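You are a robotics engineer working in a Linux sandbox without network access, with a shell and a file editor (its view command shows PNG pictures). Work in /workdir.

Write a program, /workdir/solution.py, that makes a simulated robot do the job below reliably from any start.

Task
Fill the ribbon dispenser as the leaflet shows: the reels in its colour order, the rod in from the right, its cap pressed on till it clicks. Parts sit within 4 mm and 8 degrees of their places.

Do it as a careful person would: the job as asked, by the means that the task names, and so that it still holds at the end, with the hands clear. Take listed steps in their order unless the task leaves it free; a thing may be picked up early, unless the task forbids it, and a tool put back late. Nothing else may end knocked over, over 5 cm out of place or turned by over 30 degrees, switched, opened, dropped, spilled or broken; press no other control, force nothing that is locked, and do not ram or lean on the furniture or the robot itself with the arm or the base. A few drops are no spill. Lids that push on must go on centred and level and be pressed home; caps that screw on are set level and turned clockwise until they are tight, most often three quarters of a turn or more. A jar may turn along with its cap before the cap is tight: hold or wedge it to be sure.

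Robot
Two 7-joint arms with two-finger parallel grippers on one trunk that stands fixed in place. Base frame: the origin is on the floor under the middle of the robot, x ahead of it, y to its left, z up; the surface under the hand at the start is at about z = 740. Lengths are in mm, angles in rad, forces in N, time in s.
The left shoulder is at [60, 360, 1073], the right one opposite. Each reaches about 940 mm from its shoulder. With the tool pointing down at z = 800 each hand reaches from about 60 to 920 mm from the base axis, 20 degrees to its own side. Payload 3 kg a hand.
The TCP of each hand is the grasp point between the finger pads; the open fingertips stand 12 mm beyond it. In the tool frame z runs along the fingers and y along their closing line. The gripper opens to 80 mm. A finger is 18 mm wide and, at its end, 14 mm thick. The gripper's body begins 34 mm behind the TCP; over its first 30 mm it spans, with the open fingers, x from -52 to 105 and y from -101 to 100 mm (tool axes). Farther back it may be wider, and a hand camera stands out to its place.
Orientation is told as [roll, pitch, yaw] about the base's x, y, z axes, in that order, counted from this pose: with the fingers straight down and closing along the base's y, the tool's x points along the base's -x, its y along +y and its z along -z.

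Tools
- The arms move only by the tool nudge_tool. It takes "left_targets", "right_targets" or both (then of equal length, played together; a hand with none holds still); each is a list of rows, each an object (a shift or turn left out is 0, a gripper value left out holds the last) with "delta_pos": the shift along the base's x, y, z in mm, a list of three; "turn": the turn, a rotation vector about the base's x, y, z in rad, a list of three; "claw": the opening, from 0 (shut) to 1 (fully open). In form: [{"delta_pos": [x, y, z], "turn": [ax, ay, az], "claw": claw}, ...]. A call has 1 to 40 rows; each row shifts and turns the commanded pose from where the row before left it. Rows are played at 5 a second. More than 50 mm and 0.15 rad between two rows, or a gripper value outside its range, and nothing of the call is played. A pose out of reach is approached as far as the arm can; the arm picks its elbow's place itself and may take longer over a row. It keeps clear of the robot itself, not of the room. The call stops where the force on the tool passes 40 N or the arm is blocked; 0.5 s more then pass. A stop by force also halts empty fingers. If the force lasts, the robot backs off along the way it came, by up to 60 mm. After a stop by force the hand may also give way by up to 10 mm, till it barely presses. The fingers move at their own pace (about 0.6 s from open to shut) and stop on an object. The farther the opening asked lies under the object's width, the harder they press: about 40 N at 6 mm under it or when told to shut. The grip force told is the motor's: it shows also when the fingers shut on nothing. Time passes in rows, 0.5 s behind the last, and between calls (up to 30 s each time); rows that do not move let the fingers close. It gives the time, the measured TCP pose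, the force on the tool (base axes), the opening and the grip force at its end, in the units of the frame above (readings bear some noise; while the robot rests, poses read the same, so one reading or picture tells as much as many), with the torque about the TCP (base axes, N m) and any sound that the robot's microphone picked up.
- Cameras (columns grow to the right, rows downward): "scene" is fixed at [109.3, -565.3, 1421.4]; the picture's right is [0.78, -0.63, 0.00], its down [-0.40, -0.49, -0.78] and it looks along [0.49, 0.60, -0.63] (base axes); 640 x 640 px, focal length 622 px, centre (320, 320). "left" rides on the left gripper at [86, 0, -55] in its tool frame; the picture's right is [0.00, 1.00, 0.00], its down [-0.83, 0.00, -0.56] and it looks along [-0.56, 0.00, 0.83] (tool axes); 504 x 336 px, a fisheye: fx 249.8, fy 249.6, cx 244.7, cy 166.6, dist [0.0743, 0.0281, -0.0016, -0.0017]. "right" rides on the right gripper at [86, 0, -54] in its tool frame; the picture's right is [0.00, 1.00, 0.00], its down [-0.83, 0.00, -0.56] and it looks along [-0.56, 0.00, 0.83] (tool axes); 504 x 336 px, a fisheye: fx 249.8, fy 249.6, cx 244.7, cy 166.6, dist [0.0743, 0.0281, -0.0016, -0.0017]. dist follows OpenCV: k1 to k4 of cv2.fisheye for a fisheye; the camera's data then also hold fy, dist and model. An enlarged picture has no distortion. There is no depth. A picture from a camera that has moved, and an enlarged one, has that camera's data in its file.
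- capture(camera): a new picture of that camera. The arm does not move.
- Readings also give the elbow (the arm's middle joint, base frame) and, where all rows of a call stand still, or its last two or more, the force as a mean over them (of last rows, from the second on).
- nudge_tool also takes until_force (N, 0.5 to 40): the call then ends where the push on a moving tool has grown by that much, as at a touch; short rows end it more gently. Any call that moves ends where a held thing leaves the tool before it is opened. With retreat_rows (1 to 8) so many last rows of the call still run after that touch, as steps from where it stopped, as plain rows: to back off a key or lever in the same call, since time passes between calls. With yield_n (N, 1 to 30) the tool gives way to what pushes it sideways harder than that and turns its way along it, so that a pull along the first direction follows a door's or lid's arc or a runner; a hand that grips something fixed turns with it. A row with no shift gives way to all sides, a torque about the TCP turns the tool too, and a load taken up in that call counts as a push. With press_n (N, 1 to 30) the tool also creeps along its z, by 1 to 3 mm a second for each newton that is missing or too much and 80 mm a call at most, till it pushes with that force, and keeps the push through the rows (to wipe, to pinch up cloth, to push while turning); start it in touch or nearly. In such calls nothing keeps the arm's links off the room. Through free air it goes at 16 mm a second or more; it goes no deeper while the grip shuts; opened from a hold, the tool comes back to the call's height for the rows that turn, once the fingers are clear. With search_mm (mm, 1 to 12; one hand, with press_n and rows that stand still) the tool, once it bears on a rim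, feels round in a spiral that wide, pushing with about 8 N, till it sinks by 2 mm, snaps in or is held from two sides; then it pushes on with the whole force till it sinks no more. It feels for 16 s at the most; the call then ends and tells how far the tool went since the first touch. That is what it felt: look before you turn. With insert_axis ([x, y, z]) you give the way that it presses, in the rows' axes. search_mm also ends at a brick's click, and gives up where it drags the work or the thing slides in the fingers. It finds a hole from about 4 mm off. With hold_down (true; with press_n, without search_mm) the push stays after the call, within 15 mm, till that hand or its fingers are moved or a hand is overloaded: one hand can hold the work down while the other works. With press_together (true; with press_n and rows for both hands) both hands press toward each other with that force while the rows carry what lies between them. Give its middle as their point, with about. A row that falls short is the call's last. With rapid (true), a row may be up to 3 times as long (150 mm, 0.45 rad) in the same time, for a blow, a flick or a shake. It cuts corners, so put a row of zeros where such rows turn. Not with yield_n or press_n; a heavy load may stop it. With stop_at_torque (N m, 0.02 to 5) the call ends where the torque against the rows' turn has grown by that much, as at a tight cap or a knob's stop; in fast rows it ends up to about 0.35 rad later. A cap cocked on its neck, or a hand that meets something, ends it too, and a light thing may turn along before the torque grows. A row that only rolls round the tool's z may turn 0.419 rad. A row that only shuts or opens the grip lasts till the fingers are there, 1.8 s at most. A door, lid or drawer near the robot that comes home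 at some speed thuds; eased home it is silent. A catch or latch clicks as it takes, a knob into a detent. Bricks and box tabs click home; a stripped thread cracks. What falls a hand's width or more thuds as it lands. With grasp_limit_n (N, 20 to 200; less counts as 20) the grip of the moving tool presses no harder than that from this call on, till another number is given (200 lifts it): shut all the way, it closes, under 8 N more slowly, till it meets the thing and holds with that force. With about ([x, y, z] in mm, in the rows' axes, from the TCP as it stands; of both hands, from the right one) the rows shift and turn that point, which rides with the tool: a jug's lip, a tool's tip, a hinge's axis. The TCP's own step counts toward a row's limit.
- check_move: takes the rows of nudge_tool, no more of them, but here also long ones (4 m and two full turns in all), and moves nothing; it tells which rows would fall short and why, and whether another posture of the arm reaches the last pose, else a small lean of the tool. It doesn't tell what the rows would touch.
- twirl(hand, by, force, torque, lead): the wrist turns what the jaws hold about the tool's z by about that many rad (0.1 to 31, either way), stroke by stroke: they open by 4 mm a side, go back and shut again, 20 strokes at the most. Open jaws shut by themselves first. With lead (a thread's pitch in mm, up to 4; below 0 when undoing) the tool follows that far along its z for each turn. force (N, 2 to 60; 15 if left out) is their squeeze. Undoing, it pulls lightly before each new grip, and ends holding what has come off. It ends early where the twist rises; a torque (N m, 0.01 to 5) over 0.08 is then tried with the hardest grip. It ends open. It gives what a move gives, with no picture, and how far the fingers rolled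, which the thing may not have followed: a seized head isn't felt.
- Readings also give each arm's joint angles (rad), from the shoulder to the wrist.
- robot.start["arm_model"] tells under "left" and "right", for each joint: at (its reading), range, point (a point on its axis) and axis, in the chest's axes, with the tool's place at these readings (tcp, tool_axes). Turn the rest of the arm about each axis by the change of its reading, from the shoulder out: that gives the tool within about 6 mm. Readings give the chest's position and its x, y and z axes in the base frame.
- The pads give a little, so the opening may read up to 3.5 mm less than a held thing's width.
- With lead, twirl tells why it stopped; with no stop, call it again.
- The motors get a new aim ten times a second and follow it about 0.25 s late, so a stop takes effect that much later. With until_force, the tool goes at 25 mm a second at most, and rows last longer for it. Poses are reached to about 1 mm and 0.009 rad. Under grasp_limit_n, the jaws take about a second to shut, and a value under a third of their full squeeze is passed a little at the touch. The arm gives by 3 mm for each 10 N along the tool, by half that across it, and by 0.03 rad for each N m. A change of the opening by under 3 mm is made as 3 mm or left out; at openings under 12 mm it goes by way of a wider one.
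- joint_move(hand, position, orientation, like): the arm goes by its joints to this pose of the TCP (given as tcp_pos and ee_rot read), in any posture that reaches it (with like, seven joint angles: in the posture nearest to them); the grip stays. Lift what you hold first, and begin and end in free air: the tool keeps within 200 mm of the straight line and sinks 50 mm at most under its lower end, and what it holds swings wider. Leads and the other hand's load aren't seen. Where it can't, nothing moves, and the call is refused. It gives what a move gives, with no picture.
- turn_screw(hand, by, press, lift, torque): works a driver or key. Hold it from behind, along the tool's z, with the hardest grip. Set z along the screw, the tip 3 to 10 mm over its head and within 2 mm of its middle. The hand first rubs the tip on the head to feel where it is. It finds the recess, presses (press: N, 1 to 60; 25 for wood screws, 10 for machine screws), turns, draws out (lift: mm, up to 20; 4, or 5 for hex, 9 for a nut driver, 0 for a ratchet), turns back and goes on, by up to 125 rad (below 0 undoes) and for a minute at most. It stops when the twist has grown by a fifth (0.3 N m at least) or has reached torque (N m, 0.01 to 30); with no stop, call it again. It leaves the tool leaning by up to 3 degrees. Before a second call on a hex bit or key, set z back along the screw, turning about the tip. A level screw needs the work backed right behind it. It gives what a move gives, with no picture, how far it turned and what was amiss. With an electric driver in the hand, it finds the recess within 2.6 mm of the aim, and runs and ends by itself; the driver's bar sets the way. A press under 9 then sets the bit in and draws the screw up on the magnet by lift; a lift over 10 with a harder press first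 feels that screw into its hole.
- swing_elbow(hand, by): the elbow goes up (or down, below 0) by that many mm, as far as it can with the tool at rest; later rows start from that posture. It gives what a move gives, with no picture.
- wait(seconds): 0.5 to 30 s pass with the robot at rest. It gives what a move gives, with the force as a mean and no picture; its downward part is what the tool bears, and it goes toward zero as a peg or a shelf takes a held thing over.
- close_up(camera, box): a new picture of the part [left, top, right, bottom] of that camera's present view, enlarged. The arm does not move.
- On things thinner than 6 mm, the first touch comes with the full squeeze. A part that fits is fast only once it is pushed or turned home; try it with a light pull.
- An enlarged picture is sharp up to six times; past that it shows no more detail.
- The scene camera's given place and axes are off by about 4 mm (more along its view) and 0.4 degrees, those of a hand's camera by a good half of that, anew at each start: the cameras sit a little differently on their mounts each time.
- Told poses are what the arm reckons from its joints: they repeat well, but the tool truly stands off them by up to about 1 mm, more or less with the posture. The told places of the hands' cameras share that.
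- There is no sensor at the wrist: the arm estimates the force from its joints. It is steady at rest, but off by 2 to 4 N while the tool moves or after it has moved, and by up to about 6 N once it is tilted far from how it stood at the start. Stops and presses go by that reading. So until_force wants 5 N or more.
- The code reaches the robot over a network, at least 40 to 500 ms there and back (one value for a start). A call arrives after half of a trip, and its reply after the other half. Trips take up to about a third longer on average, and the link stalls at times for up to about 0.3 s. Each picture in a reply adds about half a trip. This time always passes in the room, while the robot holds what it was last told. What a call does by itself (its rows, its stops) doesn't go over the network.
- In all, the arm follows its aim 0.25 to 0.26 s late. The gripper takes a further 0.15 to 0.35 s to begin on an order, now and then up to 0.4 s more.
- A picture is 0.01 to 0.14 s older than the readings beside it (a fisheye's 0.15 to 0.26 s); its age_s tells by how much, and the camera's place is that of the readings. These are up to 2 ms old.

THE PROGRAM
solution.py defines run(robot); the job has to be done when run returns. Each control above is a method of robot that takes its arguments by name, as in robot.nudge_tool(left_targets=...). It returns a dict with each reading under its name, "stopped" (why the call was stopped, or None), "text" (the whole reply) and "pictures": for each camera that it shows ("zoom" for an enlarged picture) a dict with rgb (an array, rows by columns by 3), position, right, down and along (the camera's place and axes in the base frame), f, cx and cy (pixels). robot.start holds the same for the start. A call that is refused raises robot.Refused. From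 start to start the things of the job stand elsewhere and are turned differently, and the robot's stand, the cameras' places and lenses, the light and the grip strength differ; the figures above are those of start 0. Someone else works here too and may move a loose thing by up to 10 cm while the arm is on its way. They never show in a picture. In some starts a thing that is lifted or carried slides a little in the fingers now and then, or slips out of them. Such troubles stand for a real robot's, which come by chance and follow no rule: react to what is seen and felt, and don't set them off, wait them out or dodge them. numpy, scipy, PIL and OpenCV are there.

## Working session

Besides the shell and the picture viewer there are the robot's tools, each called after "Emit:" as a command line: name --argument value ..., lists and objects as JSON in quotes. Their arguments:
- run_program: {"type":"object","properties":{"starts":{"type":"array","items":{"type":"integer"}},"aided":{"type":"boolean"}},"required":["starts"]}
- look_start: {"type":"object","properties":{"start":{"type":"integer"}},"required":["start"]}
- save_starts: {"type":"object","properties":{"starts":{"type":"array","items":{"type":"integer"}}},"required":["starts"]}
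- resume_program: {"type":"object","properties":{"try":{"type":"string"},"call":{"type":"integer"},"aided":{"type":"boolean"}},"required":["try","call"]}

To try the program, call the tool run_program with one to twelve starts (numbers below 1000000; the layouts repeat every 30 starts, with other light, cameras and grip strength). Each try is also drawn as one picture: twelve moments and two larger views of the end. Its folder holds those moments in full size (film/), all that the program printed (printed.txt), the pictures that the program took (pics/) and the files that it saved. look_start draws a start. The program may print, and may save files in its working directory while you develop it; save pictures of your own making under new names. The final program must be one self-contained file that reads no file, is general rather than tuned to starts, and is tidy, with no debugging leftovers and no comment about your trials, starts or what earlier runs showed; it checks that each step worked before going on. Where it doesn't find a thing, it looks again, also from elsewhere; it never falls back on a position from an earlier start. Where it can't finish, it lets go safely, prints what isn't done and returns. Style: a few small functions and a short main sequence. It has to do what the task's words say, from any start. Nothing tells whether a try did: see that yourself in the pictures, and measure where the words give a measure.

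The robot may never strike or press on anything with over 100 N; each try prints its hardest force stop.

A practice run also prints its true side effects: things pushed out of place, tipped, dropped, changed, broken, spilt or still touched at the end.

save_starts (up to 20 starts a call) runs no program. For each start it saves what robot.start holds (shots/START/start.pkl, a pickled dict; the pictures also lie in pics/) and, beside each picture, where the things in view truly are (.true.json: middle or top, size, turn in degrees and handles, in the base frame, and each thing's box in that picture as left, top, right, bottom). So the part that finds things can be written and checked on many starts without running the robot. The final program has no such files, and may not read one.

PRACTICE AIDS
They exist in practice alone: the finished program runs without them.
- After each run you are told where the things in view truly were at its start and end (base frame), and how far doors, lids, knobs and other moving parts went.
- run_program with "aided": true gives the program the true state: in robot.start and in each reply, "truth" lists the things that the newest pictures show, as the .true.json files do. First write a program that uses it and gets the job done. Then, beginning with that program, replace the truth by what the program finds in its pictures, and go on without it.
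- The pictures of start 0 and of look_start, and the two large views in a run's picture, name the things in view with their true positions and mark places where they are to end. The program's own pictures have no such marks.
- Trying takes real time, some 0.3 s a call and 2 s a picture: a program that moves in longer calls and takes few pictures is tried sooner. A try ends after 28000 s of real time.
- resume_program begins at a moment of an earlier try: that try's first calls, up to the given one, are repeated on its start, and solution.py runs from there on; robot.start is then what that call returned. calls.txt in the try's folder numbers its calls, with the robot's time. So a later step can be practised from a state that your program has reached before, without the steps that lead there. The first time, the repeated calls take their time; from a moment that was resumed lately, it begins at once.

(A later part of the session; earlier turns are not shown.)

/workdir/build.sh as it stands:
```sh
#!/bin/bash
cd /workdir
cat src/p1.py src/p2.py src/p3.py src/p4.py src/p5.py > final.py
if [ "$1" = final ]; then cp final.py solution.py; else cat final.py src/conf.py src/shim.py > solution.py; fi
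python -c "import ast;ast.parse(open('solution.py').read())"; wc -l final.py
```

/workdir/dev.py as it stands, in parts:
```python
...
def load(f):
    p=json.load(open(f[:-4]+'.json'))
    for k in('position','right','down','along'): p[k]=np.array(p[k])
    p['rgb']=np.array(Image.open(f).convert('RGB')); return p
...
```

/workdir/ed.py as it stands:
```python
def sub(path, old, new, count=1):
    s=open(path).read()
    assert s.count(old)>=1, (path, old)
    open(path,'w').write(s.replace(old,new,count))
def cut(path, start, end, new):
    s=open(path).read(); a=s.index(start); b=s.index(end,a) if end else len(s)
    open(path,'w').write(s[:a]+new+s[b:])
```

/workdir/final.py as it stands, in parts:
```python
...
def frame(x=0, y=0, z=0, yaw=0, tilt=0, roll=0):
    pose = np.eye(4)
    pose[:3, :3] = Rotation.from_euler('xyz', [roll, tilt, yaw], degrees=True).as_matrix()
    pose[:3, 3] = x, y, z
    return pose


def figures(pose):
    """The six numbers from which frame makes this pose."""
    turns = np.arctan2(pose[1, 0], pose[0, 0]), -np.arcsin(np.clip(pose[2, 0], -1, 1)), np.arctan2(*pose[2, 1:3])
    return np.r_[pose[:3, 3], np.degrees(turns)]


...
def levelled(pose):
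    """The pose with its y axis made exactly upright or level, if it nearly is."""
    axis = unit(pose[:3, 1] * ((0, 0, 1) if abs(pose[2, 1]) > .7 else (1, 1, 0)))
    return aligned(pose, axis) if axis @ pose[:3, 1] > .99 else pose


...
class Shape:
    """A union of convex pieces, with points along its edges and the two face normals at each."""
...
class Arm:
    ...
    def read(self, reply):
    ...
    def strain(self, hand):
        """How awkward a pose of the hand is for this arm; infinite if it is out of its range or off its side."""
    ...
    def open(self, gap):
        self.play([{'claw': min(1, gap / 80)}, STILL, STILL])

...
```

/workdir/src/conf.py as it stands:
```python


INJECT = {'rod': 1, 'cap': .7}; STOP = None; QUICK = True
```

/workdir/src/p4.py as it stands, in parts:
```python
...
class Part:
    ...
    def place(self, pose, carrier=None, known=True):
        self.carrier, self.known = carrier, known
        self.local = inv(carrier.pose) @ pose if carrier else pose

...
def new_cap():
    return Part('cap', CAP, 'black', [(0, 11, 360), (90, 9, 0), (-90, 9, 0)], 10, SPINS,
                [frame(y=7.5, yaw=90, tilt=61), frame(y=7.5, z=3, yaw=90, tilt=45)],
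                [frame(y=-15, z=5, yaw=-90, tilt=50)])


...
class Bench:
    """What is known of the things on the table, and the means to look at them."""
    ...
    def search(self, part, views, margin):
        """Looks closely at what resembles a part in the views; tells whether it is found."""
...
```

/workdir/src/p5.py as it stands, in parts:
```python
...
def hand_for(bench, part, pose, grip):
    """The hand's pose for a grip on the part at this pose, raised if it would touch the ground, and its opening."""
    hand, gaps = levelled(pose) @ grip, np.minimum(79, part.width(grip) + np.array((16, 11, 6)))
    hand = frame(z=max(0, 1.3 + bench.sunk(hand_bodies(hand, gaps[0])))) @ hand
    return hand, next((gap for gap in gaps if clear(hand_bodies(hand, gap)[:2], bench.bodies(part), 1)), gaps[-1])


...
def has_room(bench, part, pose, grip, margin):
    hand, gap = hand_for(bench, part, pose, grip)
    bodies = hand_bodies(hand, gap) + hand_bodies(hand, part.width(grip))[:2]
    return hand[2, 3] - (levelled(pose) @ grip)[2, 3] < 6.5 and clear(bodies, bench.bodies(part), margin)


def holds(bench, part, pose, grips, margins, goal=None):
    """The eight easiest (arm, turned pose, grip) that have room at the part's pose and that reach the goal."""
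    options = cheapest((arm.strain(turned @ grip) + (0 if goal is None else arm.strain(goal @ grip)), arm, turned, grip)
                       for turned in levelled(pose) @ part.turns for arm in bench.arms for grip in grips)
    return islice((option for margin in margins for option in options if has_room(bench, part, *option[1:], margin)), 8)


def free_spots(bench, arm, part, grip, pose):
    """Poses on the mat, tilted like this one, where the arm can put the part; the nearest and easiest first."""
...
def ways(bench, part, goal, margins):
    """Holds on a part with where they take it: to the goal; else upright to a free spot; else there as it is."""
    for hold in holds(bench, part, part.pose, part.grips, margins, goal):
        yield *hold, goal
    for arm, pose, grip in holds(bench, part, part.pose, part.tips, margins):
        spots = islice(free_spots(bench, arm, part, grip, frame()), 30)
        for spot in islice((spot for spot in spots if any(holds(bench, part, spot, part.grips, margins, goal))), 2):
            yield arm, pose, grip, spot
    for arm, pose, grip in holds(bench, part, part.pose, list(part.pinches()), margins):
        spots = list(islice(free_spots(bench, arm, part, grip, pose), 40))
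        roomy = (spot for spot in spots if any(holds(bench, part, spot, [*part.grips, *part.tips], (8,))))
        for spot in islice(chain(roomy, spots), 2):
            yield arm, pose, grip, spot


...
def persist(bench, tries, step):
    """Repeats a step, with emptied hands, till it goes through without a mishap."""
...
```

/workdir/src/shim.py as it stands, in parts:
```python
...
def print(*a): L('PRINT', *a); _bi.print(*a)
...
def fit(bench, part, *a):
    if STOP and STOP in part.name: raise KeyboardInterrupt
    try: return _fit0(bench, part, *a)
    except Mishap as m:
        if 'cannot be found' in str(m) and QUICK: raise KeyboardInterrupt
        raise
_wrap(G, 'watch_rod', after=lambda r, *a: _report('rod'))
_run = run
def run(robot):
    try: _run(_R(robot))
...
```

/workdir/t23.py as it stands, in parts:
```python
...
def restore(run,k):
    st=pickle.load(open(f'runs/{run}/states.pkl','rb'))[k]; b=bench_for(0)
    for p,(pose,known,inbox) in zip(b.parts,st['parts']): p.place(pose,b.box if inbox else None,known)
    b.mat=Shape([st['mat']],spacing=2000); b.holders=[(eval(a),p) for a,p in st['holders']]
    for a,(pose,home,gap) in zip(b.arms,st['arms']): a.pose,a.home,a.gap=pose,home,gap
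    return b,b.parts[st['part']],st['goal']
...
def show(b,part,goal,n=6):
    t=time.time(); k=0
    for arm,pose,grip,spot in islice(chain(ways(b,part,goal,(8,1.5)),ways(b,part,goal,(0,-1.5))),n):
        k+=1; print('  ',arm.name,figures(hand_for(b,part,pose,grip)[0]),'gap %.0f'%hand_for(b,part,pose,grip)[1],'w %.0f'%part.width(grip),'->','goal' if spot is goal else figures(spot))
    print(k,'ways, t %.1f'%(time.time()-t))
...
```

```bash
cd /workdir && sed -n '/INJECT cap/,$p' runs/024_start88/log.txt | grep -v "aim\|untwist" | cut -c1-200 | head -48; for s in 60 61 64 69 72 78 86; do echo == $s;  sed -n '/INJECT cap/,$p' runs/024_start$s/log.txt | grep "INJECT\|FALLEN\|PLAN\|PRINT Mis\|heard: th" | cut -c1-170; done
```

```text
[565 t905 cpu40] INJECT cap row 18 of 28 hand in box frame [-86.6 126.6  54. ] []
[567 t913 cpu40] MISHAP in fit the cap slipped from the fingers
[567 t913 cpu40] PRINT Mishap: the cap slipped from the fingers
[567 t913 cpu40] locate cap
[570 t918 cpu40] watch left ok pic 570 dispenser white q 0.89 at [ 510.4 -123.3  748.6    0.5    0.     0. ] moved 1.3 err [-0.6  0.7  0.6] (y-90.0 t0)
[592 t951 cpu59] FALLEN False [-86.  118.6  52.  -11.7  -0.1  12.6] err [ -3.8 -20.6  43.6] (y-28.0 t180)
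[593 t951 cpu59] search pic 593 cap black q 0.48 0.68 0.67 0.67 at [426.4  19.1 755.   -0.2   0.4 -88.4] moved 8.9 err [-0.6  4.1 -2. ] (y-28.0 t180)
[598 t980 cpu60] watch left ok pic 598 cap black q 0.82 0.83 0.74 0.50 at [425.4  15.3 758.6  -2.   -0.4 -90.1] moved 2.1 err [-1.6  0.3  1.6] (y-28.0 t180)
[599 t980 cpu65] PLAN cap left hand [425.4  15.3 763.6 -15.2  -0.    0. ] to [440.   20.  762.  -15.2  -0.    0. ] regrasp w 22
[602 t990 cpu65] watch left ok pic 602 cap black q 0.88 at [425.3  15.5 758.2  67.2   0.  -90.3] moved 0.4 err [-1.7  0.5  1.2] (y-28.0 t180)
[607 t999 cpu65]   feel left 0.0 [-0.4  0.6  0.3] F [ 0.1 -0.7  1.4]
[612 t1005 cpu65] took cap gap 21.0 [424.7  15.3 763.5 -14.8  -0.1   0.3]
[614 t1008 cpu65] hold pic 614 cap black q 0.87 at [440.2  21.  777.   75.1   0.2 -90. ] moved 0.4 err [-0.8  1.   1. ] (y-28.0 t180)
[614 t1008 cpu65]   grip [ -0.4  -5.    0.7  18.8  89.6 109. ] gap 21.0
[616 t1012 cpu65] nudge_tool ['left_targets'] stopped in row 15 (left hand): the force on the tool changed by as much as was asked; the commanded pose now l ('left', [440.0, 19.6, 763.6], [-0.5, -0.3,
[616 t1012 cpu65]   feel left 6.6 [ 0.8 -0.2  6.6] F [-0.5 -0.3  0.9]
[616 t1012 cpu65] release [440.   19.6 763.6 -14.8   0.1   0.1] F [-0.5 -0.3  0.9]
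[618 t1015 cpu65] locate cap
[619 t1015 cpu66] watch left ok pic 619 cap black q 0.91 at [440.4  19.5 758.5  71.9  -0.3 -90.3] moved 1.6 err [-1.6  0.5  1.5] (y-28.0 t180)
[620 t1015 cpu71] PLAN cap left hand [440.4  19.5 763.5  -0.2  -0.    0. ] to [440.   20.  762.   -0.2  -0.    0. ] regrasp w 22
[623 t1025 cpu71] watch left ok pic 623 cap black q 0.90 at [440.5  19.6 758.3  -1.7  -0.3 -90.1] moved 0.3 err [-1.5  0.6  1.3] (y-28.0 t180)
[628 t1034 cpu71]   feel left 0.0 [-0.7  0.3  0.4] F [-0.1 -1.1  1.2]
[632 t1039 cpu71] took cap gap 20.8 [440.5  20.  763.2   0.2   0.2   0.1]
[634 t1041 cpu71] hold pic 634 cap black q 0.85 at [439.5  20.1 778.1  -0.1  -0.4 -90. ] moved 0.5 err [-1.5  1.1  1.1] (y-28.0 t180)
[634 t1041 cpu71]   grip [-0.1 -4.4 -0.5  0.4 -0.4 90. ] gap 20.8
[636 t1046 cpu71] nudge_tool ['left_targets'] stopped in row 17 (left hand): the force on the tool changed by as much as was asked; the commanded pose now l ('left', [440.4, 19.2, 762.9], [-0.1, -0.2,
[636 t1046 cpu71]   feel left 6.5 [ 0.5 -0.3  6.5] F [-0.1 -0.2  1. ]
[636 t1046 cpu71] release [440.4  19.2 762.9   0.1   0.5   0.1] F [-0.1 -0.2  1. ]
[638 t1049 cpu71] locate cap
[639 t1049 cpu71] watch left ok pic 639 cap black q 0.90 at [440.1  19.8 758.2  -3.9  -0.3 -90. ] moved 1.2 err [-1.9  0.8  1.2] (y-28.0 t180)
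[640 t1049 cpu77] PLAN cap left hand [440.1  19.8 763.2  -0.2  -0.   -0. ] to [440.   20.  762.   -0.2  -0.   -0. ] regrasp w 22
[643 t1058 cpu77] watch left ok pic 643 cap black q 0.90 at [440.2  19.9 758.2  84.5  -0.2 -90.4] moved 0.2 err [-1.8  0.9  1.2] (y-28.0 t180)
[645 t1063 cpu77]   feel left 0.0 [-0.2  0.6  0.4] F [-0.3 -0.6  1.2]
[647 t1066 cpu77] took cap gap 20.8 [440.1  19.6 762.9   0.1  -0.    0. ]
[649 t1068 cpu77] hold pic 649 cap black q 0.89 at [440.2  20.3 777.1  90.   -0.1 -90.3] moved 0.4 err [-0.8  0.3  1.1] (y-28.0 t180)
[649 t1068 cpu77]   grip [ -0.3  -4.6   0.2  39.3  89.6 129.2] gap 20.8
[651 t1073 cpu77] nudge_tool ['left_targets'] stopped in row 15 (left hand): the force on the tool changed by as much as was asked; the commanded pose now l ('left', [440.1, 19.6, 762.8], [-0.1, -1.3,
[651 t1073 cpu77]   feel left 6.2 [ 0.3 -0.1  6.2] F [-0.1 -1.3  1.6]
[651 t1073 cpu77] release [440.1  19.6 762.8  -0.4   0.5   0.1] F [-0.1 -1.3  1.6]
[653 t1076 cpu77] locate cap
[654 t1076 cpu77] watch left ok pic 654 cap black q 0.90 at [440.3  19.8 758.1  84.7  -0.  -90.2] moved 1.1 err [-1.7  0.8  1.1] (y-28.0 t180)
[655 t1076 cpu83] PLAN cap left hand [440.3  19.8 763.1  -0.2  -0.    0. ] to [440.   20.  762.   -0.2  -0.    0. ] regrasp w 22
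[658 t1086 cpu83] watch left ok pic 658 cap black q 0.91 at [440.4  19.9 758.3  74.4  -0.2 -90.3] moved 0.3 err [-1.6  0.9  1.3] (y-28.0 t180)
[661 t1092 cpu83]   feel left 0.0 [0.7 0.2 0.5] F [-0.3 -1.5  1.2]
[666 t1098 cpu83] took cap gap 21.2 [441.   20.1 762.7  -0.4  -0.    0.1]
[668 t1100 cpu83] hold pic 668 cap black q 0.88 at [439.4  20.4 777.1  89.7   0.1 -90.5] moved 0.3 err [-1.6  0.4  1.1] (y-28.0 t180)
[668 t1100 cpu83]   grip [  -0.3   -4.4   -0.5  126.2   89.7 -143.8] gap 21.2
[670 t1105 cpu83] nudge_tool ['left_targets'] stopped in row 15 (left hand): the force on the tool changed by as much as was asked; the commanded pose now l ('left', [440.9, 19.4, 762.3], [0.1, 0.5, 1
== 60
[569 t884 cpu53] INJECT cap row 4 of 12 hand in box frame [ -59.2 -115.5   40.2] []
[571 t889 cpu53] PRINT Mishap: the cap slipped from the fingers
[594 t920 cpu72] FALLEN True [ -51.7 -112.4    9.6  152.8    0.    89. ] err [ 0.6 -0.6  0.7] (y49.0 t0)
[597 t943 cpu72] PLAN cap left hand [ 607.6 -135.6  765.2  -12.5  -29.     0. ] to [660.4  68.1 782.   89.7  61.    0. ] final w 22
== 61
[598 t976 cpu72] INJECT cap row 0 of 9 hand in box frame [-51.8 127.8  57.2] []
[600 t981 cpu72] PRINT Mishap: the cap slipped from the fingers
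[621 t1012 cpu92] FALLEN False [-52.4 117.8  57.5  -0.3   0.3  -1.5] err [24.8 -8.2 47.5] (y0.0 t90)
[631 t1046 cpu94] PLAN cap left hand [529.9 205.9 766.5  86.4  44.9  -5.8] to [608.5 165.3 786.   90.7  45.    0. ] final w 22
== 64
[612 t1005 cpu72] INJECT cap row 23 of 28 hand in box frame [-79.8 132.2  33.8] []
[614 t1015 cpu72] PRINT Mishap: the cap slipped from the fingers
[646 t1091 cpu91] FALLEN True [-79.   99.6   9.6  48.9  -0.1  90. ] err [ 0.9 -0.2  1. ] (y-97.0 t0)
[649 t1097 cpu91] PLAN cap left hand [483.9 127.8 765.5  18.3 -29.    0. ] to [562.7 118.9 782.4  89.3  61.    0. ] final w 22
== 69
[551 t1114 cpu46] INJECT cap row 3 of 9 hand in box frame [ -1.4 112.8  57.1] []
[553 t1122 cpu46] PRINT Mishap: the cap slipped from the fingers
[574 t1160 cpu64] FALLEN False [ -0.4 104.1  57.9  -0.1  -0.1   0.2] err [ -6.4 -10.5  47.8] (y180.0 t90)
[591 t1206 cpu67] PLAN cap left hand [615.9  47.1 764.4  89.5  45.   -0.6] to [610.   16.9 785.9  89.8  45.    0. ] final w 22
== 72
[610 t1100 cpu71] INJECT cap row 4 of 13 hand in box frame [-166.    92.9   57.3] []
[612 t1107 cpu71] PRINT Mishap: the cap slipped from the fingers
[635 t1145 cpu92] FALLEN True [-181.    98.8   10.6  176.3   -0.    88.9] err [-1.2  0.1  1.5] (y-148.0 t0)
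[638 t1173 cpu92] PLAN cap left hand [429.8  72.1 766.   27.3 -29.    0. ] to [610.9  68.  781.8  91.   61.    0. ] final w 22
== 78
[577 t970 cpu48] INJECT cap row 9 of 23 hand in box frame [-94.7 123.7  53.7] []
[579 t977 cpu48] PRINT Mishap: the cap slipped from the fingers
[603 t1019 cpu65] FALLEN False [-93.5 119.3  48.8   4.8  -0.2  39.4] err [ 4.2  9.9 40.5] (y115.0 t0)
[612 t1051 cpu66] PLAN cap left hand [ 412.2   86.3  765.2 -105.1  -29.    -0. ] to [510.4  67.2 782.7  89.4  61.    0. ] final w 22
== 86
[669 t1139 cpu87] INJECT cap row 5 of 29 hand in box frame [-108.5  101.4   53.7] []
[671 t1145 cpu87] PRINT Mishap: the cap slipped from the fingers
[697 t1204 cpu108] FALLEN True [-116.7   96.9    9.9   88.1    0.1   90. ] err [-0.8  0.3  1.3] (y161.0 t0)
[698 t1204 cpu108] PLAN cap left hand [593.2 173.3 765.8  -1.8 -29.   -0. ] to [709.8 168.2 782.3  90.1  61.    0. ] final w 22
```

```bash
cd /workdir && cat > e4.py <<'EOF'
from ed import *
sub('src/p4.py', "[frame(y=-15, z=5, yaw=-90, tilt=50)]", "[frame(y=-10, z=6, yaw=90, tilt=-35)]")
sub('src/shim.py', "_run = run\n", '''def _resume(robot):
    import re
    name, k = RESUME; st = _pk.load(open(f'/workdir/runs/{name}/states.pkl', 'rb'))[k]
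    robot.start = dict(robot.start, pictures={h: robot.capture(camera=h)['pictures'][h] for h in ('left', 'right')})
    b = Bench(robot)
    for p, (pose, known, inbox) in zip(b.parts, st['parts']): p.place(pose, b.box if inbox else None, known)
    b.mat = Shape([st['mat']], spacing=2000); b.holders = [(eval(a), p) for a, p in st['holders']]
    text = open(f'/workdir/runs/{name}/log.txt').read()
    for a, (pose, home, gap) in zip(b.arms, st['arms']):
        m = re.search(r'mount %s \\[(.*?)\\] grey \\[(.*?)\\]' % a.name, text)
        a.home, a.mount, a.grey = home, frame(*map(float, m[1].split())), np.array(m[2].split(), float)
    b.active = max(b.arms, key=lambda a: norm(a.pose - a.home))
    part = b.parts[st['part']]; part.handled = True
    step = {b.rod: thread_in, b.cap: press_on}.get(part, lower_in); seat = inv(b.box.pose) @ st['goal']
    persist(b, 2, lambda: fit(b, part, seat, step))
_run = _resume if globals().get('RESUME') else run
''')
EOF
python e4.py && printf "\n\nINJECT = {}; STOP = None; QUICK = True; RESUME = ('024_start88', -1)\n" > src/conf.py && ./build.sh && cat > t29.py <<'EOF'
exec(open('t23.py').read().split("if __name__")[0])
import sys
b,part,goal=restore(sys.argv[1],int(sys.argv[2])); print(pickle.load(open(f'runs/{sys.argv[1]}/states.pkl','rb'))[int(sys.argv[2])]['n'],part.name,figures(part.pose)); show(b,part,goal,4)
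EOF
python t29.py 024_start88 -1;  python - <<'EOF'
import pickle
print([(k,s['n'],s['part']) for k,s in enumerate(pickle.load(open('/workdir/runs/024_start88/states.pkl','rb')))][14:22])
EOF
```

```text
1220 final.py
1023 cap [440.   19.7 758.4  89.8  -0.1 -90.4]
   left [440.   19.7 763.4  -0.2  -0.    0. ] gap 38 w 22 -> [440.  -20.  757.   89.8  -0.  -90. ]
   left [440.   19.7 763.4  -0.2  -0.    0. ] gap 38 w 22 -> [460.   20.  757.   59.8  -0.  -90. ]
   left [440.   19.7 763.4  -0.2  -0.    0. ] gap 38 w 22 -> [440.  -20.  757.  179.8   0.  -90. ]
   left [440.   19.7 763.4  -0.2  -0.    0. ] gap 38 w 22 -> [460.   20.  757.  149.8   0.  -90. ]
4 ways, t 4.0
[(14, 433, 11), (15, 464, 11), (16, 552, 12), (17, 598, 12), (18, 619, 12), (19, 639, 12), (20, 654, 12), (21, 673, 12)]
```

```bash
cd /workdir && cat > t30.py <<'EOF'
exec(open('t23.py').read().split("if __name__")[0])
b,part,goal=restore('024_start88',17); g=part.tips[0]
for turned in (levelled(part.pose)@part.turns)[::3]:
    h=turned@g; print(figures(h),[round(a.strain(h),1) for a in b.arms],'raise %.1f'%(hand_for(b,part,turned,g)[0][2,3]-h[2,3]),has_room(b,part,turned,g,1.5))
for y in range(0,360,60):
    s=frame(560,150,759,y); h=s@g; print(figures(h),[round(a.strain(h),1) for a in b.arms],'raise %.1f'%(hand_for(b,part,s,g)[0][2,3]-h[2,3]),has_room(b,part,s,g,10), len(list(holds(b,part,s,part.grips,(8,),goal))))
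EOF
python t30.py
```

```text
[425.4  21.3 768.6  89.8  55.   -0. ] [np.float64(4.4), inf] raise 0.0 False
[429.6  19.5 768.6  44.8  55.   -0. ] [np.float64(2.4), inf] raise -0.0 False
[431.4  15.3 768.6  -0.2  55.   -0. ] [np.float64(2.1), inf] raise -0.0 False
[429.6  11.  768.6 -45.2  55.    0. ] [np.float64(3.0), inf] raise -0.0 False
[425.3   9.3 768.6 -90.2  55.    0. ] [np.float64(4.3), inf] raise -0.0 False
[ 421.1   11.1  768.6 -135.2   55.     0. ] [inf, inf] raise 0.0 False
[419.4  15.3 768.6 179.8  55.    0. ] [inf, inf] raise 0.0 False
[421.1  19.6 768.6 134.8  55.   -0. ] [inf, inf] raise 0.0 False
[560. 140. 765.  90. -35.   0.] [np.float64(3.0), inf] raise 3.6 True 1
[568.7 145.  765.  150.  -35.    0. ] [inf, inf] raise 0.0 False 0
[ 568.7  155.   765.  -150.   -35.     0. ] [inf, inf] raise 0.0 True 0
[560. 160. 765. -90. -35.   0.] [np.float64(3.0), inf] raise 0.0 True 1
[551.3 155.  765.  -30.  -35.    0. ] [np.float64(1.3), inf] raise 3.6 True 0
[551.3 145.  765.   30.  -35.    0. ] [np.float64(1.0), inf] raise 3.6 True 1
```

```bash
cd /workdir && printf "\n\nINJECT = {}; STOP = None; QUICK = True; RESUME = ('024_start88', 17)\n" > src/conf.py && ./build.sh
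```

```text
1220 final.py
```

Emit:
resume_program --try "024_start88" --call 598 --aided true

```text
start 88: the program crashed; ended at 1307 s after 171 calls; force stops 0; side effects: none; picture: runs/025_start88/film.png
truly, at the start (base frame, mm): divider middle [385.0, 155.0, 771.0], turned -90.0 degrees; divider middle [385.0, 113.0, 771.0], turned -90.0 degrees; divider middle [385.0, 71.0, 771.0], turned -90.0 degrees; divider middle [385.0, 29.0, 771.0], turned -90.0 degrees; ribbon reel middle [546.0, -394.0, 758.0], turned 139.0 degrees; ribbon reel middle [556.0, 23.0, 758.0], turned 140.0 degrees; ribbon reel middle [492.0, 200.0, 758.0], turned 136.0 degrees; ribbon reel middle [585.0, -295.0, 758.0], turned -90.0 degrees; ribbon reel middle [616.0, 168.0, 758.0], turned 28.0 degrees; wooden rod middle [385.0, -323.0, 764.0], turned -86.0 degrees; end cap middle [385.0, -35.0, 757.0], turned -76.0 degrees; ribbon dispenser leaflet middle [772.0, -118.0, 873.0], turned -81.0 degrees; ribbon dispenser middle [510.0, -125.0, 775.0], turned -90.0 degrees; ribbon dispenser board middle [470.0, -125.0, 752.0], turned -90.0 degrees
truly, at the end (base frame, mm): divider middle [512.0, -165.0, 777.0], turned -90.0 degrees; divider middle [512.0, -138.0, 777.0], turned -90.0 degrees; divider middle [511.0, -110.0, 777.0], turned -90.0 degrees; divider middle [511.0, -83.0, 777.0], turned -90.0 degrees; ribbon reel middle [512.0, -70.0, 782.0], turned 0.0 degrees; ribbon reel middle [510.0, -97.0, 782.0], turned 1.0 degrees; ribbon reel middle [512.0, -124.0, 782.0], turned -180.0 degrees; ribbon reel middle [510.0, -152.0, 782.0], turned -179.0 degrees; ribbon reel middle [511.0, -179.0, 782.0], turned 180.0 degrees; wooden rod middle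 [511.0, -127.0, 781.0], turned -73.0 degrees; end cap middle [461.0, 19.0, 757.0], turned -26.0 degrees; ribbon dispenser board middle [470.0, -125.0, 752.0], turned -90.0 degrees; ribbon dispenser middle [511.0, -124.0, 775.0], turned -90.0 degrees; ribbon dispenser leaflet middle [772.0, -118.0, 873.0], turned -81.0 degrees
Mishap: the cap does not come to its place
Mishap: the cap does not come to its place
Traceback (most recent call last):
  File "solution.py", line 1158, in persist
    return step()
  File "solution.py", line 1344, in <lambda>
    persist(b, 2, lambda: fit(b, part, seat, step))
                          ~~~^^^^^^^^^^^^^^^^^^^^^
  File "solution.py", line 1325, in fit
    try: return _fit0(bench, part, *a)
                ~~~~~^^^^^^^^^^^^^^^^^
  File "solution.py", line 1280, in g
    try: r = f(*a, **k)
             ~^^^^^^^^^
  File "solution.py", line 1200, in fit
    raise Mishap(f'the {part.name} does not come to its place')
<run_path>.Mishap: the cap does not come to its place

During handling of the above exception, another exception occurred:

Traceback (most recent call last):
  File "solution.py", line 1347, in run
    try: _run(_R(robot))
         ~~~~^^^^^^^^^^^
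  File "solution.py", line 1344, in _resume
    persist(b, 2, lambda: fit(b, part, seat, step))
    ~~~~~~~^^^^^^^^^^^^^^^^^^^^^^^^^^^^^^^^^^^^^^^^
  File "solution.py", line 1166, in persist
    raise Mishap(mishap)
<run_path>.Mishap: the cap does not come to its place
```

```bash
cd /workdir && grep "PLAN" runs/025_start88/log.txt | cut -c1-150 | head -5; cat > t30.py <<'EOF'
exec(open('t23.py').read().split("if __name__")[0])
b,part,goal=restore('025_start88',1); print(figures(part.pose))
for nm,G in ('grips',part.grips),('tips',part.tips):
  for arm,pose,grip in list(holds(b,part,part.pose,G,(8,1.5)))[:3]:
    print(nm,arm.name,figures(pose@grip))
    for s in islice(free_spots(b,arm,part,grip,frame()),0,120,10): print('    ',figures(s),figures(s@grip),len(list(holds(b,part,s,part.grips,(8,1.5),goal))))
    break
EOF
python t30.py
```

```text
[4 t0 cpu2] PLAN cap left hand [425.7  15.2 763.9 -15.2  -0.    0. ] to [460.   20.  762.  -15.2  -0.    0. ] regrasp w 22
[20 t1006 cpu12] PLAN cap left hand [460.5  20.1 763.4 -15.2  -0.    0. ] to [460.   20.  762.  -15.2  -0.    0. ] regrasp w 22
[35 t1036 cpu22] PLAN cap left hand [459.5  19.5 763.8 -15.2  -0.   -0. ] to [460.   20.  762.  -15.2  -0.   -0. ] regrasp w 22
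[53 t1072 cpu32] PLAN cap left hand [460.5  20.3 763.6 -15.2  -0.    0. ] to [460.   20.  762.  -15.2  -0.    0. ] regrasp w 22
[73 t1110 cpu42] PLAN cap left hand [459.3  19.7 763.3 -15.2  -0.    0. ] to [460.   20.  762.  -15.2  -0.    0. ] regrasp w 22
[460.5  20.1 758.4  74.8  -0.2 -90.3]
tips left [464.7  24.3 768.4  44.8  55.   -0. ]
     [440. -40. 759. -90.  -0.   0.] [430. -40. 765.  -0. -35.   0.] 0
     [420. -80. 759. -90.  -0.   0.] [410. -80. 765.  -0. -35.   0.] 0
     [380. -40. 759. -60.  -0.   0.] [371.3 -45.  765.   30.  -35.    0. ] 0
     [380. -60. 759. -60.  -0.   0.] [371.3 -65.  765.   30.  -35.    0. ] 0
     [ 560.   80.  759. -120.   -0.    0.] [551.3  85.  765.  -30.  -35.    0. ] 0
     [ 520.   40.  759. -150.   -0.    0.] [515.   48.7 765.  -60.  -35.    0. ] 0
     [ 380. -120.  759.  -90.   -0.    0.] [ 370. -120.  765.   -0.  -35.    0.] 0
     [560. 140. 759. -90.  -0.   0.] [550. 140. 765.  -0. -35.   0.] 0
     [ 520.   80.  759. -150.   -0.    0.] [515.   88.7 765.  -60.  -35.    0. ] 0
     [ 380. -120.  759. -120.   -0.    0.] [ 371.3 -115.   765.   -30.   -35.     0. ] 0
     [ 400. -140.  759. -120.   -0.    0.] [ 391.3 -135.   765.   -30.   -35.     0. ] 0
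     [ 540.  140.  759. -120.   -0.    0.] [531.3 145.  765.  -30.  -35.    0. ] 0
```

```bash
cd /workdir && cat > e4.py <<'EOF'
from ed import *
sub('src/p5.py', "islice(free_spots(bench, arm, part, grip, frame()), 30)", "islice(free_spots(bench, arm, part, grip, frame()), 300)")
EOF
python e4.py && ./build.sh && python t29.py 025_start88 1
```

```text
1220 final.py
19 cap [460.5  20.1 758.4  74.8  -0.2 -90.3]
   left [464.7  24.3 768.4  44.8  55.   -0. ] gap 38 w 22 -> [560. 100. 759. -60.  -0.   0.]
   left [464.7  24.3 768.4  44.8  55.   -0. ] gap 38 w 22 -> [560. 120. 759. -60.  -0.   0.]
   left [463.5  25.3 768.4  59.8  55.   -0. ] gap 38 w 22 -> [560. 100. 759. -60.  -0.   0.]
   left [463.5  25.3 768.4  59.8  55.   -0. ] gap 38 w 22 -> [560. 120. 759. -60.  -0.   0.]
4 ways, t 3.4
```

Emit:
resume_program --try "024_start88" --call 598 --aided true

```text
start 88: the program crashed; ended at 1032 s after 36 calls; force stops 0; side effects: none; picture: runs/026_start88/film.png
truly, at the start (base frame, mm): divider middle [385.0, 155.0, 771.0], turned -90.0 degrees; divider middle [385.0, 113.0, 771.0], turned -90.0 degrees; divider middle [385.0, 71.0, 771.0], turned -90.0 degrees; divider middle [385.0, 29.0, 771.0], turned -90.0 degrees; ribbon reel middle [546.0, -394.0, 758.0], turned 139.0 degrees; ribbon reel middle [556.0, 23.0, 758.0], turned 140.0 degrees; ribbon reel middle [492.0, 200.0, 758.0], turned 136.0 degrees; ribbon reel middle [585.0, -295.0, 758.0], turned -90.0 degrees; ribbon reel middle [616.0, 168.0, 758.0], turned 28.0 degrees; wooden rod middle [385.0, -323.0, 764.0], turned -86.0 degrees; end cap middle [385.0, -35.0, 757.0], turned -76.0 degrees; ribbon dispenser leaflet middle [772.0, -118.0, 873.0], turned -81.0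 degrees; ribbon dispenser middle [510.0, -125.0, 775.0], turned -90.0 degrees; ribbon dispenser board middle [470.0, -125.0, 752.0], turned -90.0 degrees
truly, at the end (base frame, mm): divider middle [511.0, -165.0, 777.0], turned -90.0 degrees; divider middle [512.0, -138.0, 777.0], turned -90.0 degrees; divider middle [511.0, -110.0, 777.0], turned -90.0 degrees; divider middle [511.0, -83.0, 777.0], turned -90.0 degrees; ribbon reel middle [512.0, -70.0, 782.0], turned 0.0 degrees; ribbon reel middle [510.0, -97.0, 782.0], turned 1.0 degrees; ribbon reel middle [512.0, -124.0, 782.0], turned -180.0 degrees; ribbon reel middle [510.0, -152.0, 782.0], turned -179.0 degrees; ribbon reel middle [511.0, -179.0, 782.0], turned 180.0 degrees; wooden rod middle [511.0, -127.0, 781.0], turned -73.0 degrees; end cap middle [461.0, 19.0, 757.0], turned -28.0 degrees; ribbon dispenser middle [511.0, -124.0, 775.0], turned -90.0 degrees; ribbon dispenser board middle [470.0, -125.0, 752.0], turned -90.0 degrees; ribbon dispenser leaflet middle [772.0, -118.0, 873.0], turned -81.0 degrees
Mishap: the cap has moved
Mishap: the cap has moved
Traceback (most recent call last):
  File "solution.py", line 1158, in persist
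    return step()
  File "solution.py", line 1344, in <lambda>
    persist(b, 2, lambda: fit(b, part, seat, step))
                          ~~~^^^^^^^^^^^^^^^^^^^^^
  File "solution.py", line 1325, in fit
    try: return _fit0(bench, part, *a)
                ~~~~~^^^^^^^^^^^^^^^^^
  File "solution.py", line 1280, in g
    try: r = f(*a, **k)
             ~^^^^^^^^^
  File "solution.py", line 1194, in fit
    take(bench, arm, part, grip)
    ~~~~^^^^^^^^^^^^^^^^^^^^^^^^
  File "solution.py", line 1280, in g
    try: r = f(*a, **k)
             ~^^^^^^^^^
  File "solution.py", line 971, in take
    raise Mishap(f'the {part.name} has moved')
<run_path>.Mishap: the cap has moved

During handling of the above exception, another exception occurred:

Traceback (most recent call last):
  File "solution.py", line 1347, in run
    try: _run(_R(robot))
         ~~~~^^^^^^^^^^^
  File "solution.py", line 1344, in _resume
    persist(b, 2, lambda: fit(b, part, seat, step))
    ~~~~~~~^^^^^^^^^^^^^^^^^^^^^^^^^^^^^^^^^^^^^^^^
  File "solution.py", line 1166, in persist
    raise Mishap(mishap)
<run_path>.Mishap: the cap has moved
```

```bash
cd /workdir && cat src/conf.py && cat build.sh && wc -l src/*.py && cat runs/026_start88/log.txt | tail -60
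```

```text
INJECT = {}; STOP = None; QUICK = True; RESUME = ('024_start88', 17)
#!/bin/bash
cd /workdir
cat src/p1.py src/p2.py src/p3.py src/p4.py src/p5.py > final.py
if [ "$1" = final ]; then cp final.py solution.py; else cat final.py src/conf.py src/shim.py > solution.py; fi
python -c "import ast;ast.parse(open('solution.py').read())"; wc -l final.py
    3 src/conf.py
  195 src/p1.py
  286 src/p2.py
  113 src/p3.py
  300 src/p4.py
  326 src/p5.py
  129 src/shim.py
 1352 total
[11 t991 cpu2]   aim [ 0.   0.4 -0.4] [ 0.   0.2 -0.4]
[12 t995 cpu2]   feel left 0.0 [-0.1 -0.6 -0.4] F [-0.7 -1.   2.2]
[16 t1000 cpu2]   aim [-0.1 -0.6 -0.5] [-0.  -0.1  0.2]
[17 t1001 cpu2] took cap gap 21.0 [425.5  14.8 763.  -15.2  -0.2  -0.3]
[19 t1003 cpu2] hold pic 19 cap black q 0.85 at [459.9  20.7 777.2  74.9   0.4 -90. ] moved 0.3 err [-1.1  0.7  1.2] (y-28.0 t179)
[19 t1003 cpu2]   grip [ -0.2  -4.7  -0.1 -85.   89.8   5.2] gap 21.0
[21 t1008 cpu2] nudge_tool ['left_targets'] stopped in row 14 (left hand): the force on the tool changed by as much as was asked; the commanded pose now l ('left', [460.3, 19.5, 763.0], [-0.8, 0.2, 1.1], 21.0)
[21 t1008 cpu2]   feel left 6.3 [ 0.2 -0.3  6.3] F [-0.8  0.2  1.1]
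[21 t1008 cpu2] release [460.3  19.5 763.  -15.2  -0.1   0.2] F [-0.8  0.2  1.1]
[23 t1011 cpu2] locate cap
[24 t1011 cpu2] watch left ok pic 24 cap black q 0.88 at [460.2  19.7 758.3  70.7  -0.2 -90.4] moved 1.4 err [-0.8  0.7  1.3] (y-28.0 t180)
[25 t1011 cpu3] PLAN cap left hand [464.4  23.9 768.3  44.8  55.   -0. ] to [551.3  95.  765.   30.  -35.    0. ] regrasp w 22
[28 t1019 cpu3] watch left FAIL pic 28 cap black q 0.03 at [460.2  18.4 761.3 -45.8  -4.6 -96.8] moved 4.5 err [-0.8 -0.6  4.3] (y-28.0 t180)
[28 t1019 cpu3] MISHAP in take the cap has moved
[28 t1019 cpu3] MISHAP in fit the cap has moved
[28 t1019 cpu3] PRINT Mishap: the cap has moved
[28 t1019 cpu3] locate cap
[29 t1019 cpu3] watch left FAIL pic 29 cap black q 0.22 0.19 at [458.9  20.  762.  -61.    7.1 -98.8] moved 5.7 err [-2.1  1.   5. ] (y-28.0 t180)
[32 t1024 cpu3] watch left ok pic 32 cap black q 0.77 at [460.1  19.9 758.9 -50.5  -0.3 -89.7] moved 0.7 err [-0.9  0.9  1.9] (y-28.0 t180)
[33 t1024 cpu5] PLAN cap left hand [464.3  24.1 768.9  44.8  55.   -0. ] to [551.3  95.  765.   30.  -35.    0. ] regrasp w 22
[36 t1032 cpu5] watch left FAIL pic 36 cap black q 0.20 at [ 458.7   18.6  764.1  -57.1   -1.6 -103.6] moved 7.6 err [-2.3 -0.4  7.1] (y-28.0 t180)
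[36 t1032 cpu5] MISHAP in take the cap has moved
[36 t1032 cpu5] MISHAP in fit the cap has moved
[36 t1032 cpu5] PRINT Mishap: the cap has moved
[36 t1032 cpu5] Traceback (most recent call last):
  File "solution.py", line 1158, in persist
    return step()
  File "solution.py", line 1344, in <lambda>
    persist(b, 2, lambda: fit(b, part, seat, step))
                          ~~~^^^^^^^^^^^^^^^^^^^^^
  File "solution.py", line 1325, in fit
    try: return _fit0(bench, part, *a)
                ~~~~~^^^^^^^^^^^^^^^^^
  File "solution.py", line 1280, in g
    try: r = f(*a, **k)
             ~^^^^^^^^^
  File "solution.py", line 1194, in fit
    take(bench, arm, part, grip)
    ~~~~^^^^^^^^^^^^^^^^^^^^^^^^
  File "solution.py", line 1280, in g
    try: r = f(*a, **k)
             ~^^^^^^^^^
  File "solution.py", line 971, in take
    raise Mishap(f'the {part.name} has moved')
<run_path>.Mishap: the cap has moved

During handling of the above exception, another exception occurred:

Traceback (most recent call last):
  File "solution.py", line 1347, in run
    try: _run(_R(robot))
         ~~~~^^^^^^^^^^^
  File "solution.py", line 1344, in _resume
    persist(b, 2, lambda: fit(b, part, seat, step))
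    ~~~~~~~^^^^^^^^^^^^^^^^^^^^^^^^^^^^^^^^^^^^^^^^
  File "solution.py", line 1166, in persist
    raise Mishap(mishap)
<run_path>.Mishap: the cap has moved

[36 t1032 cpu5] END real 40
```

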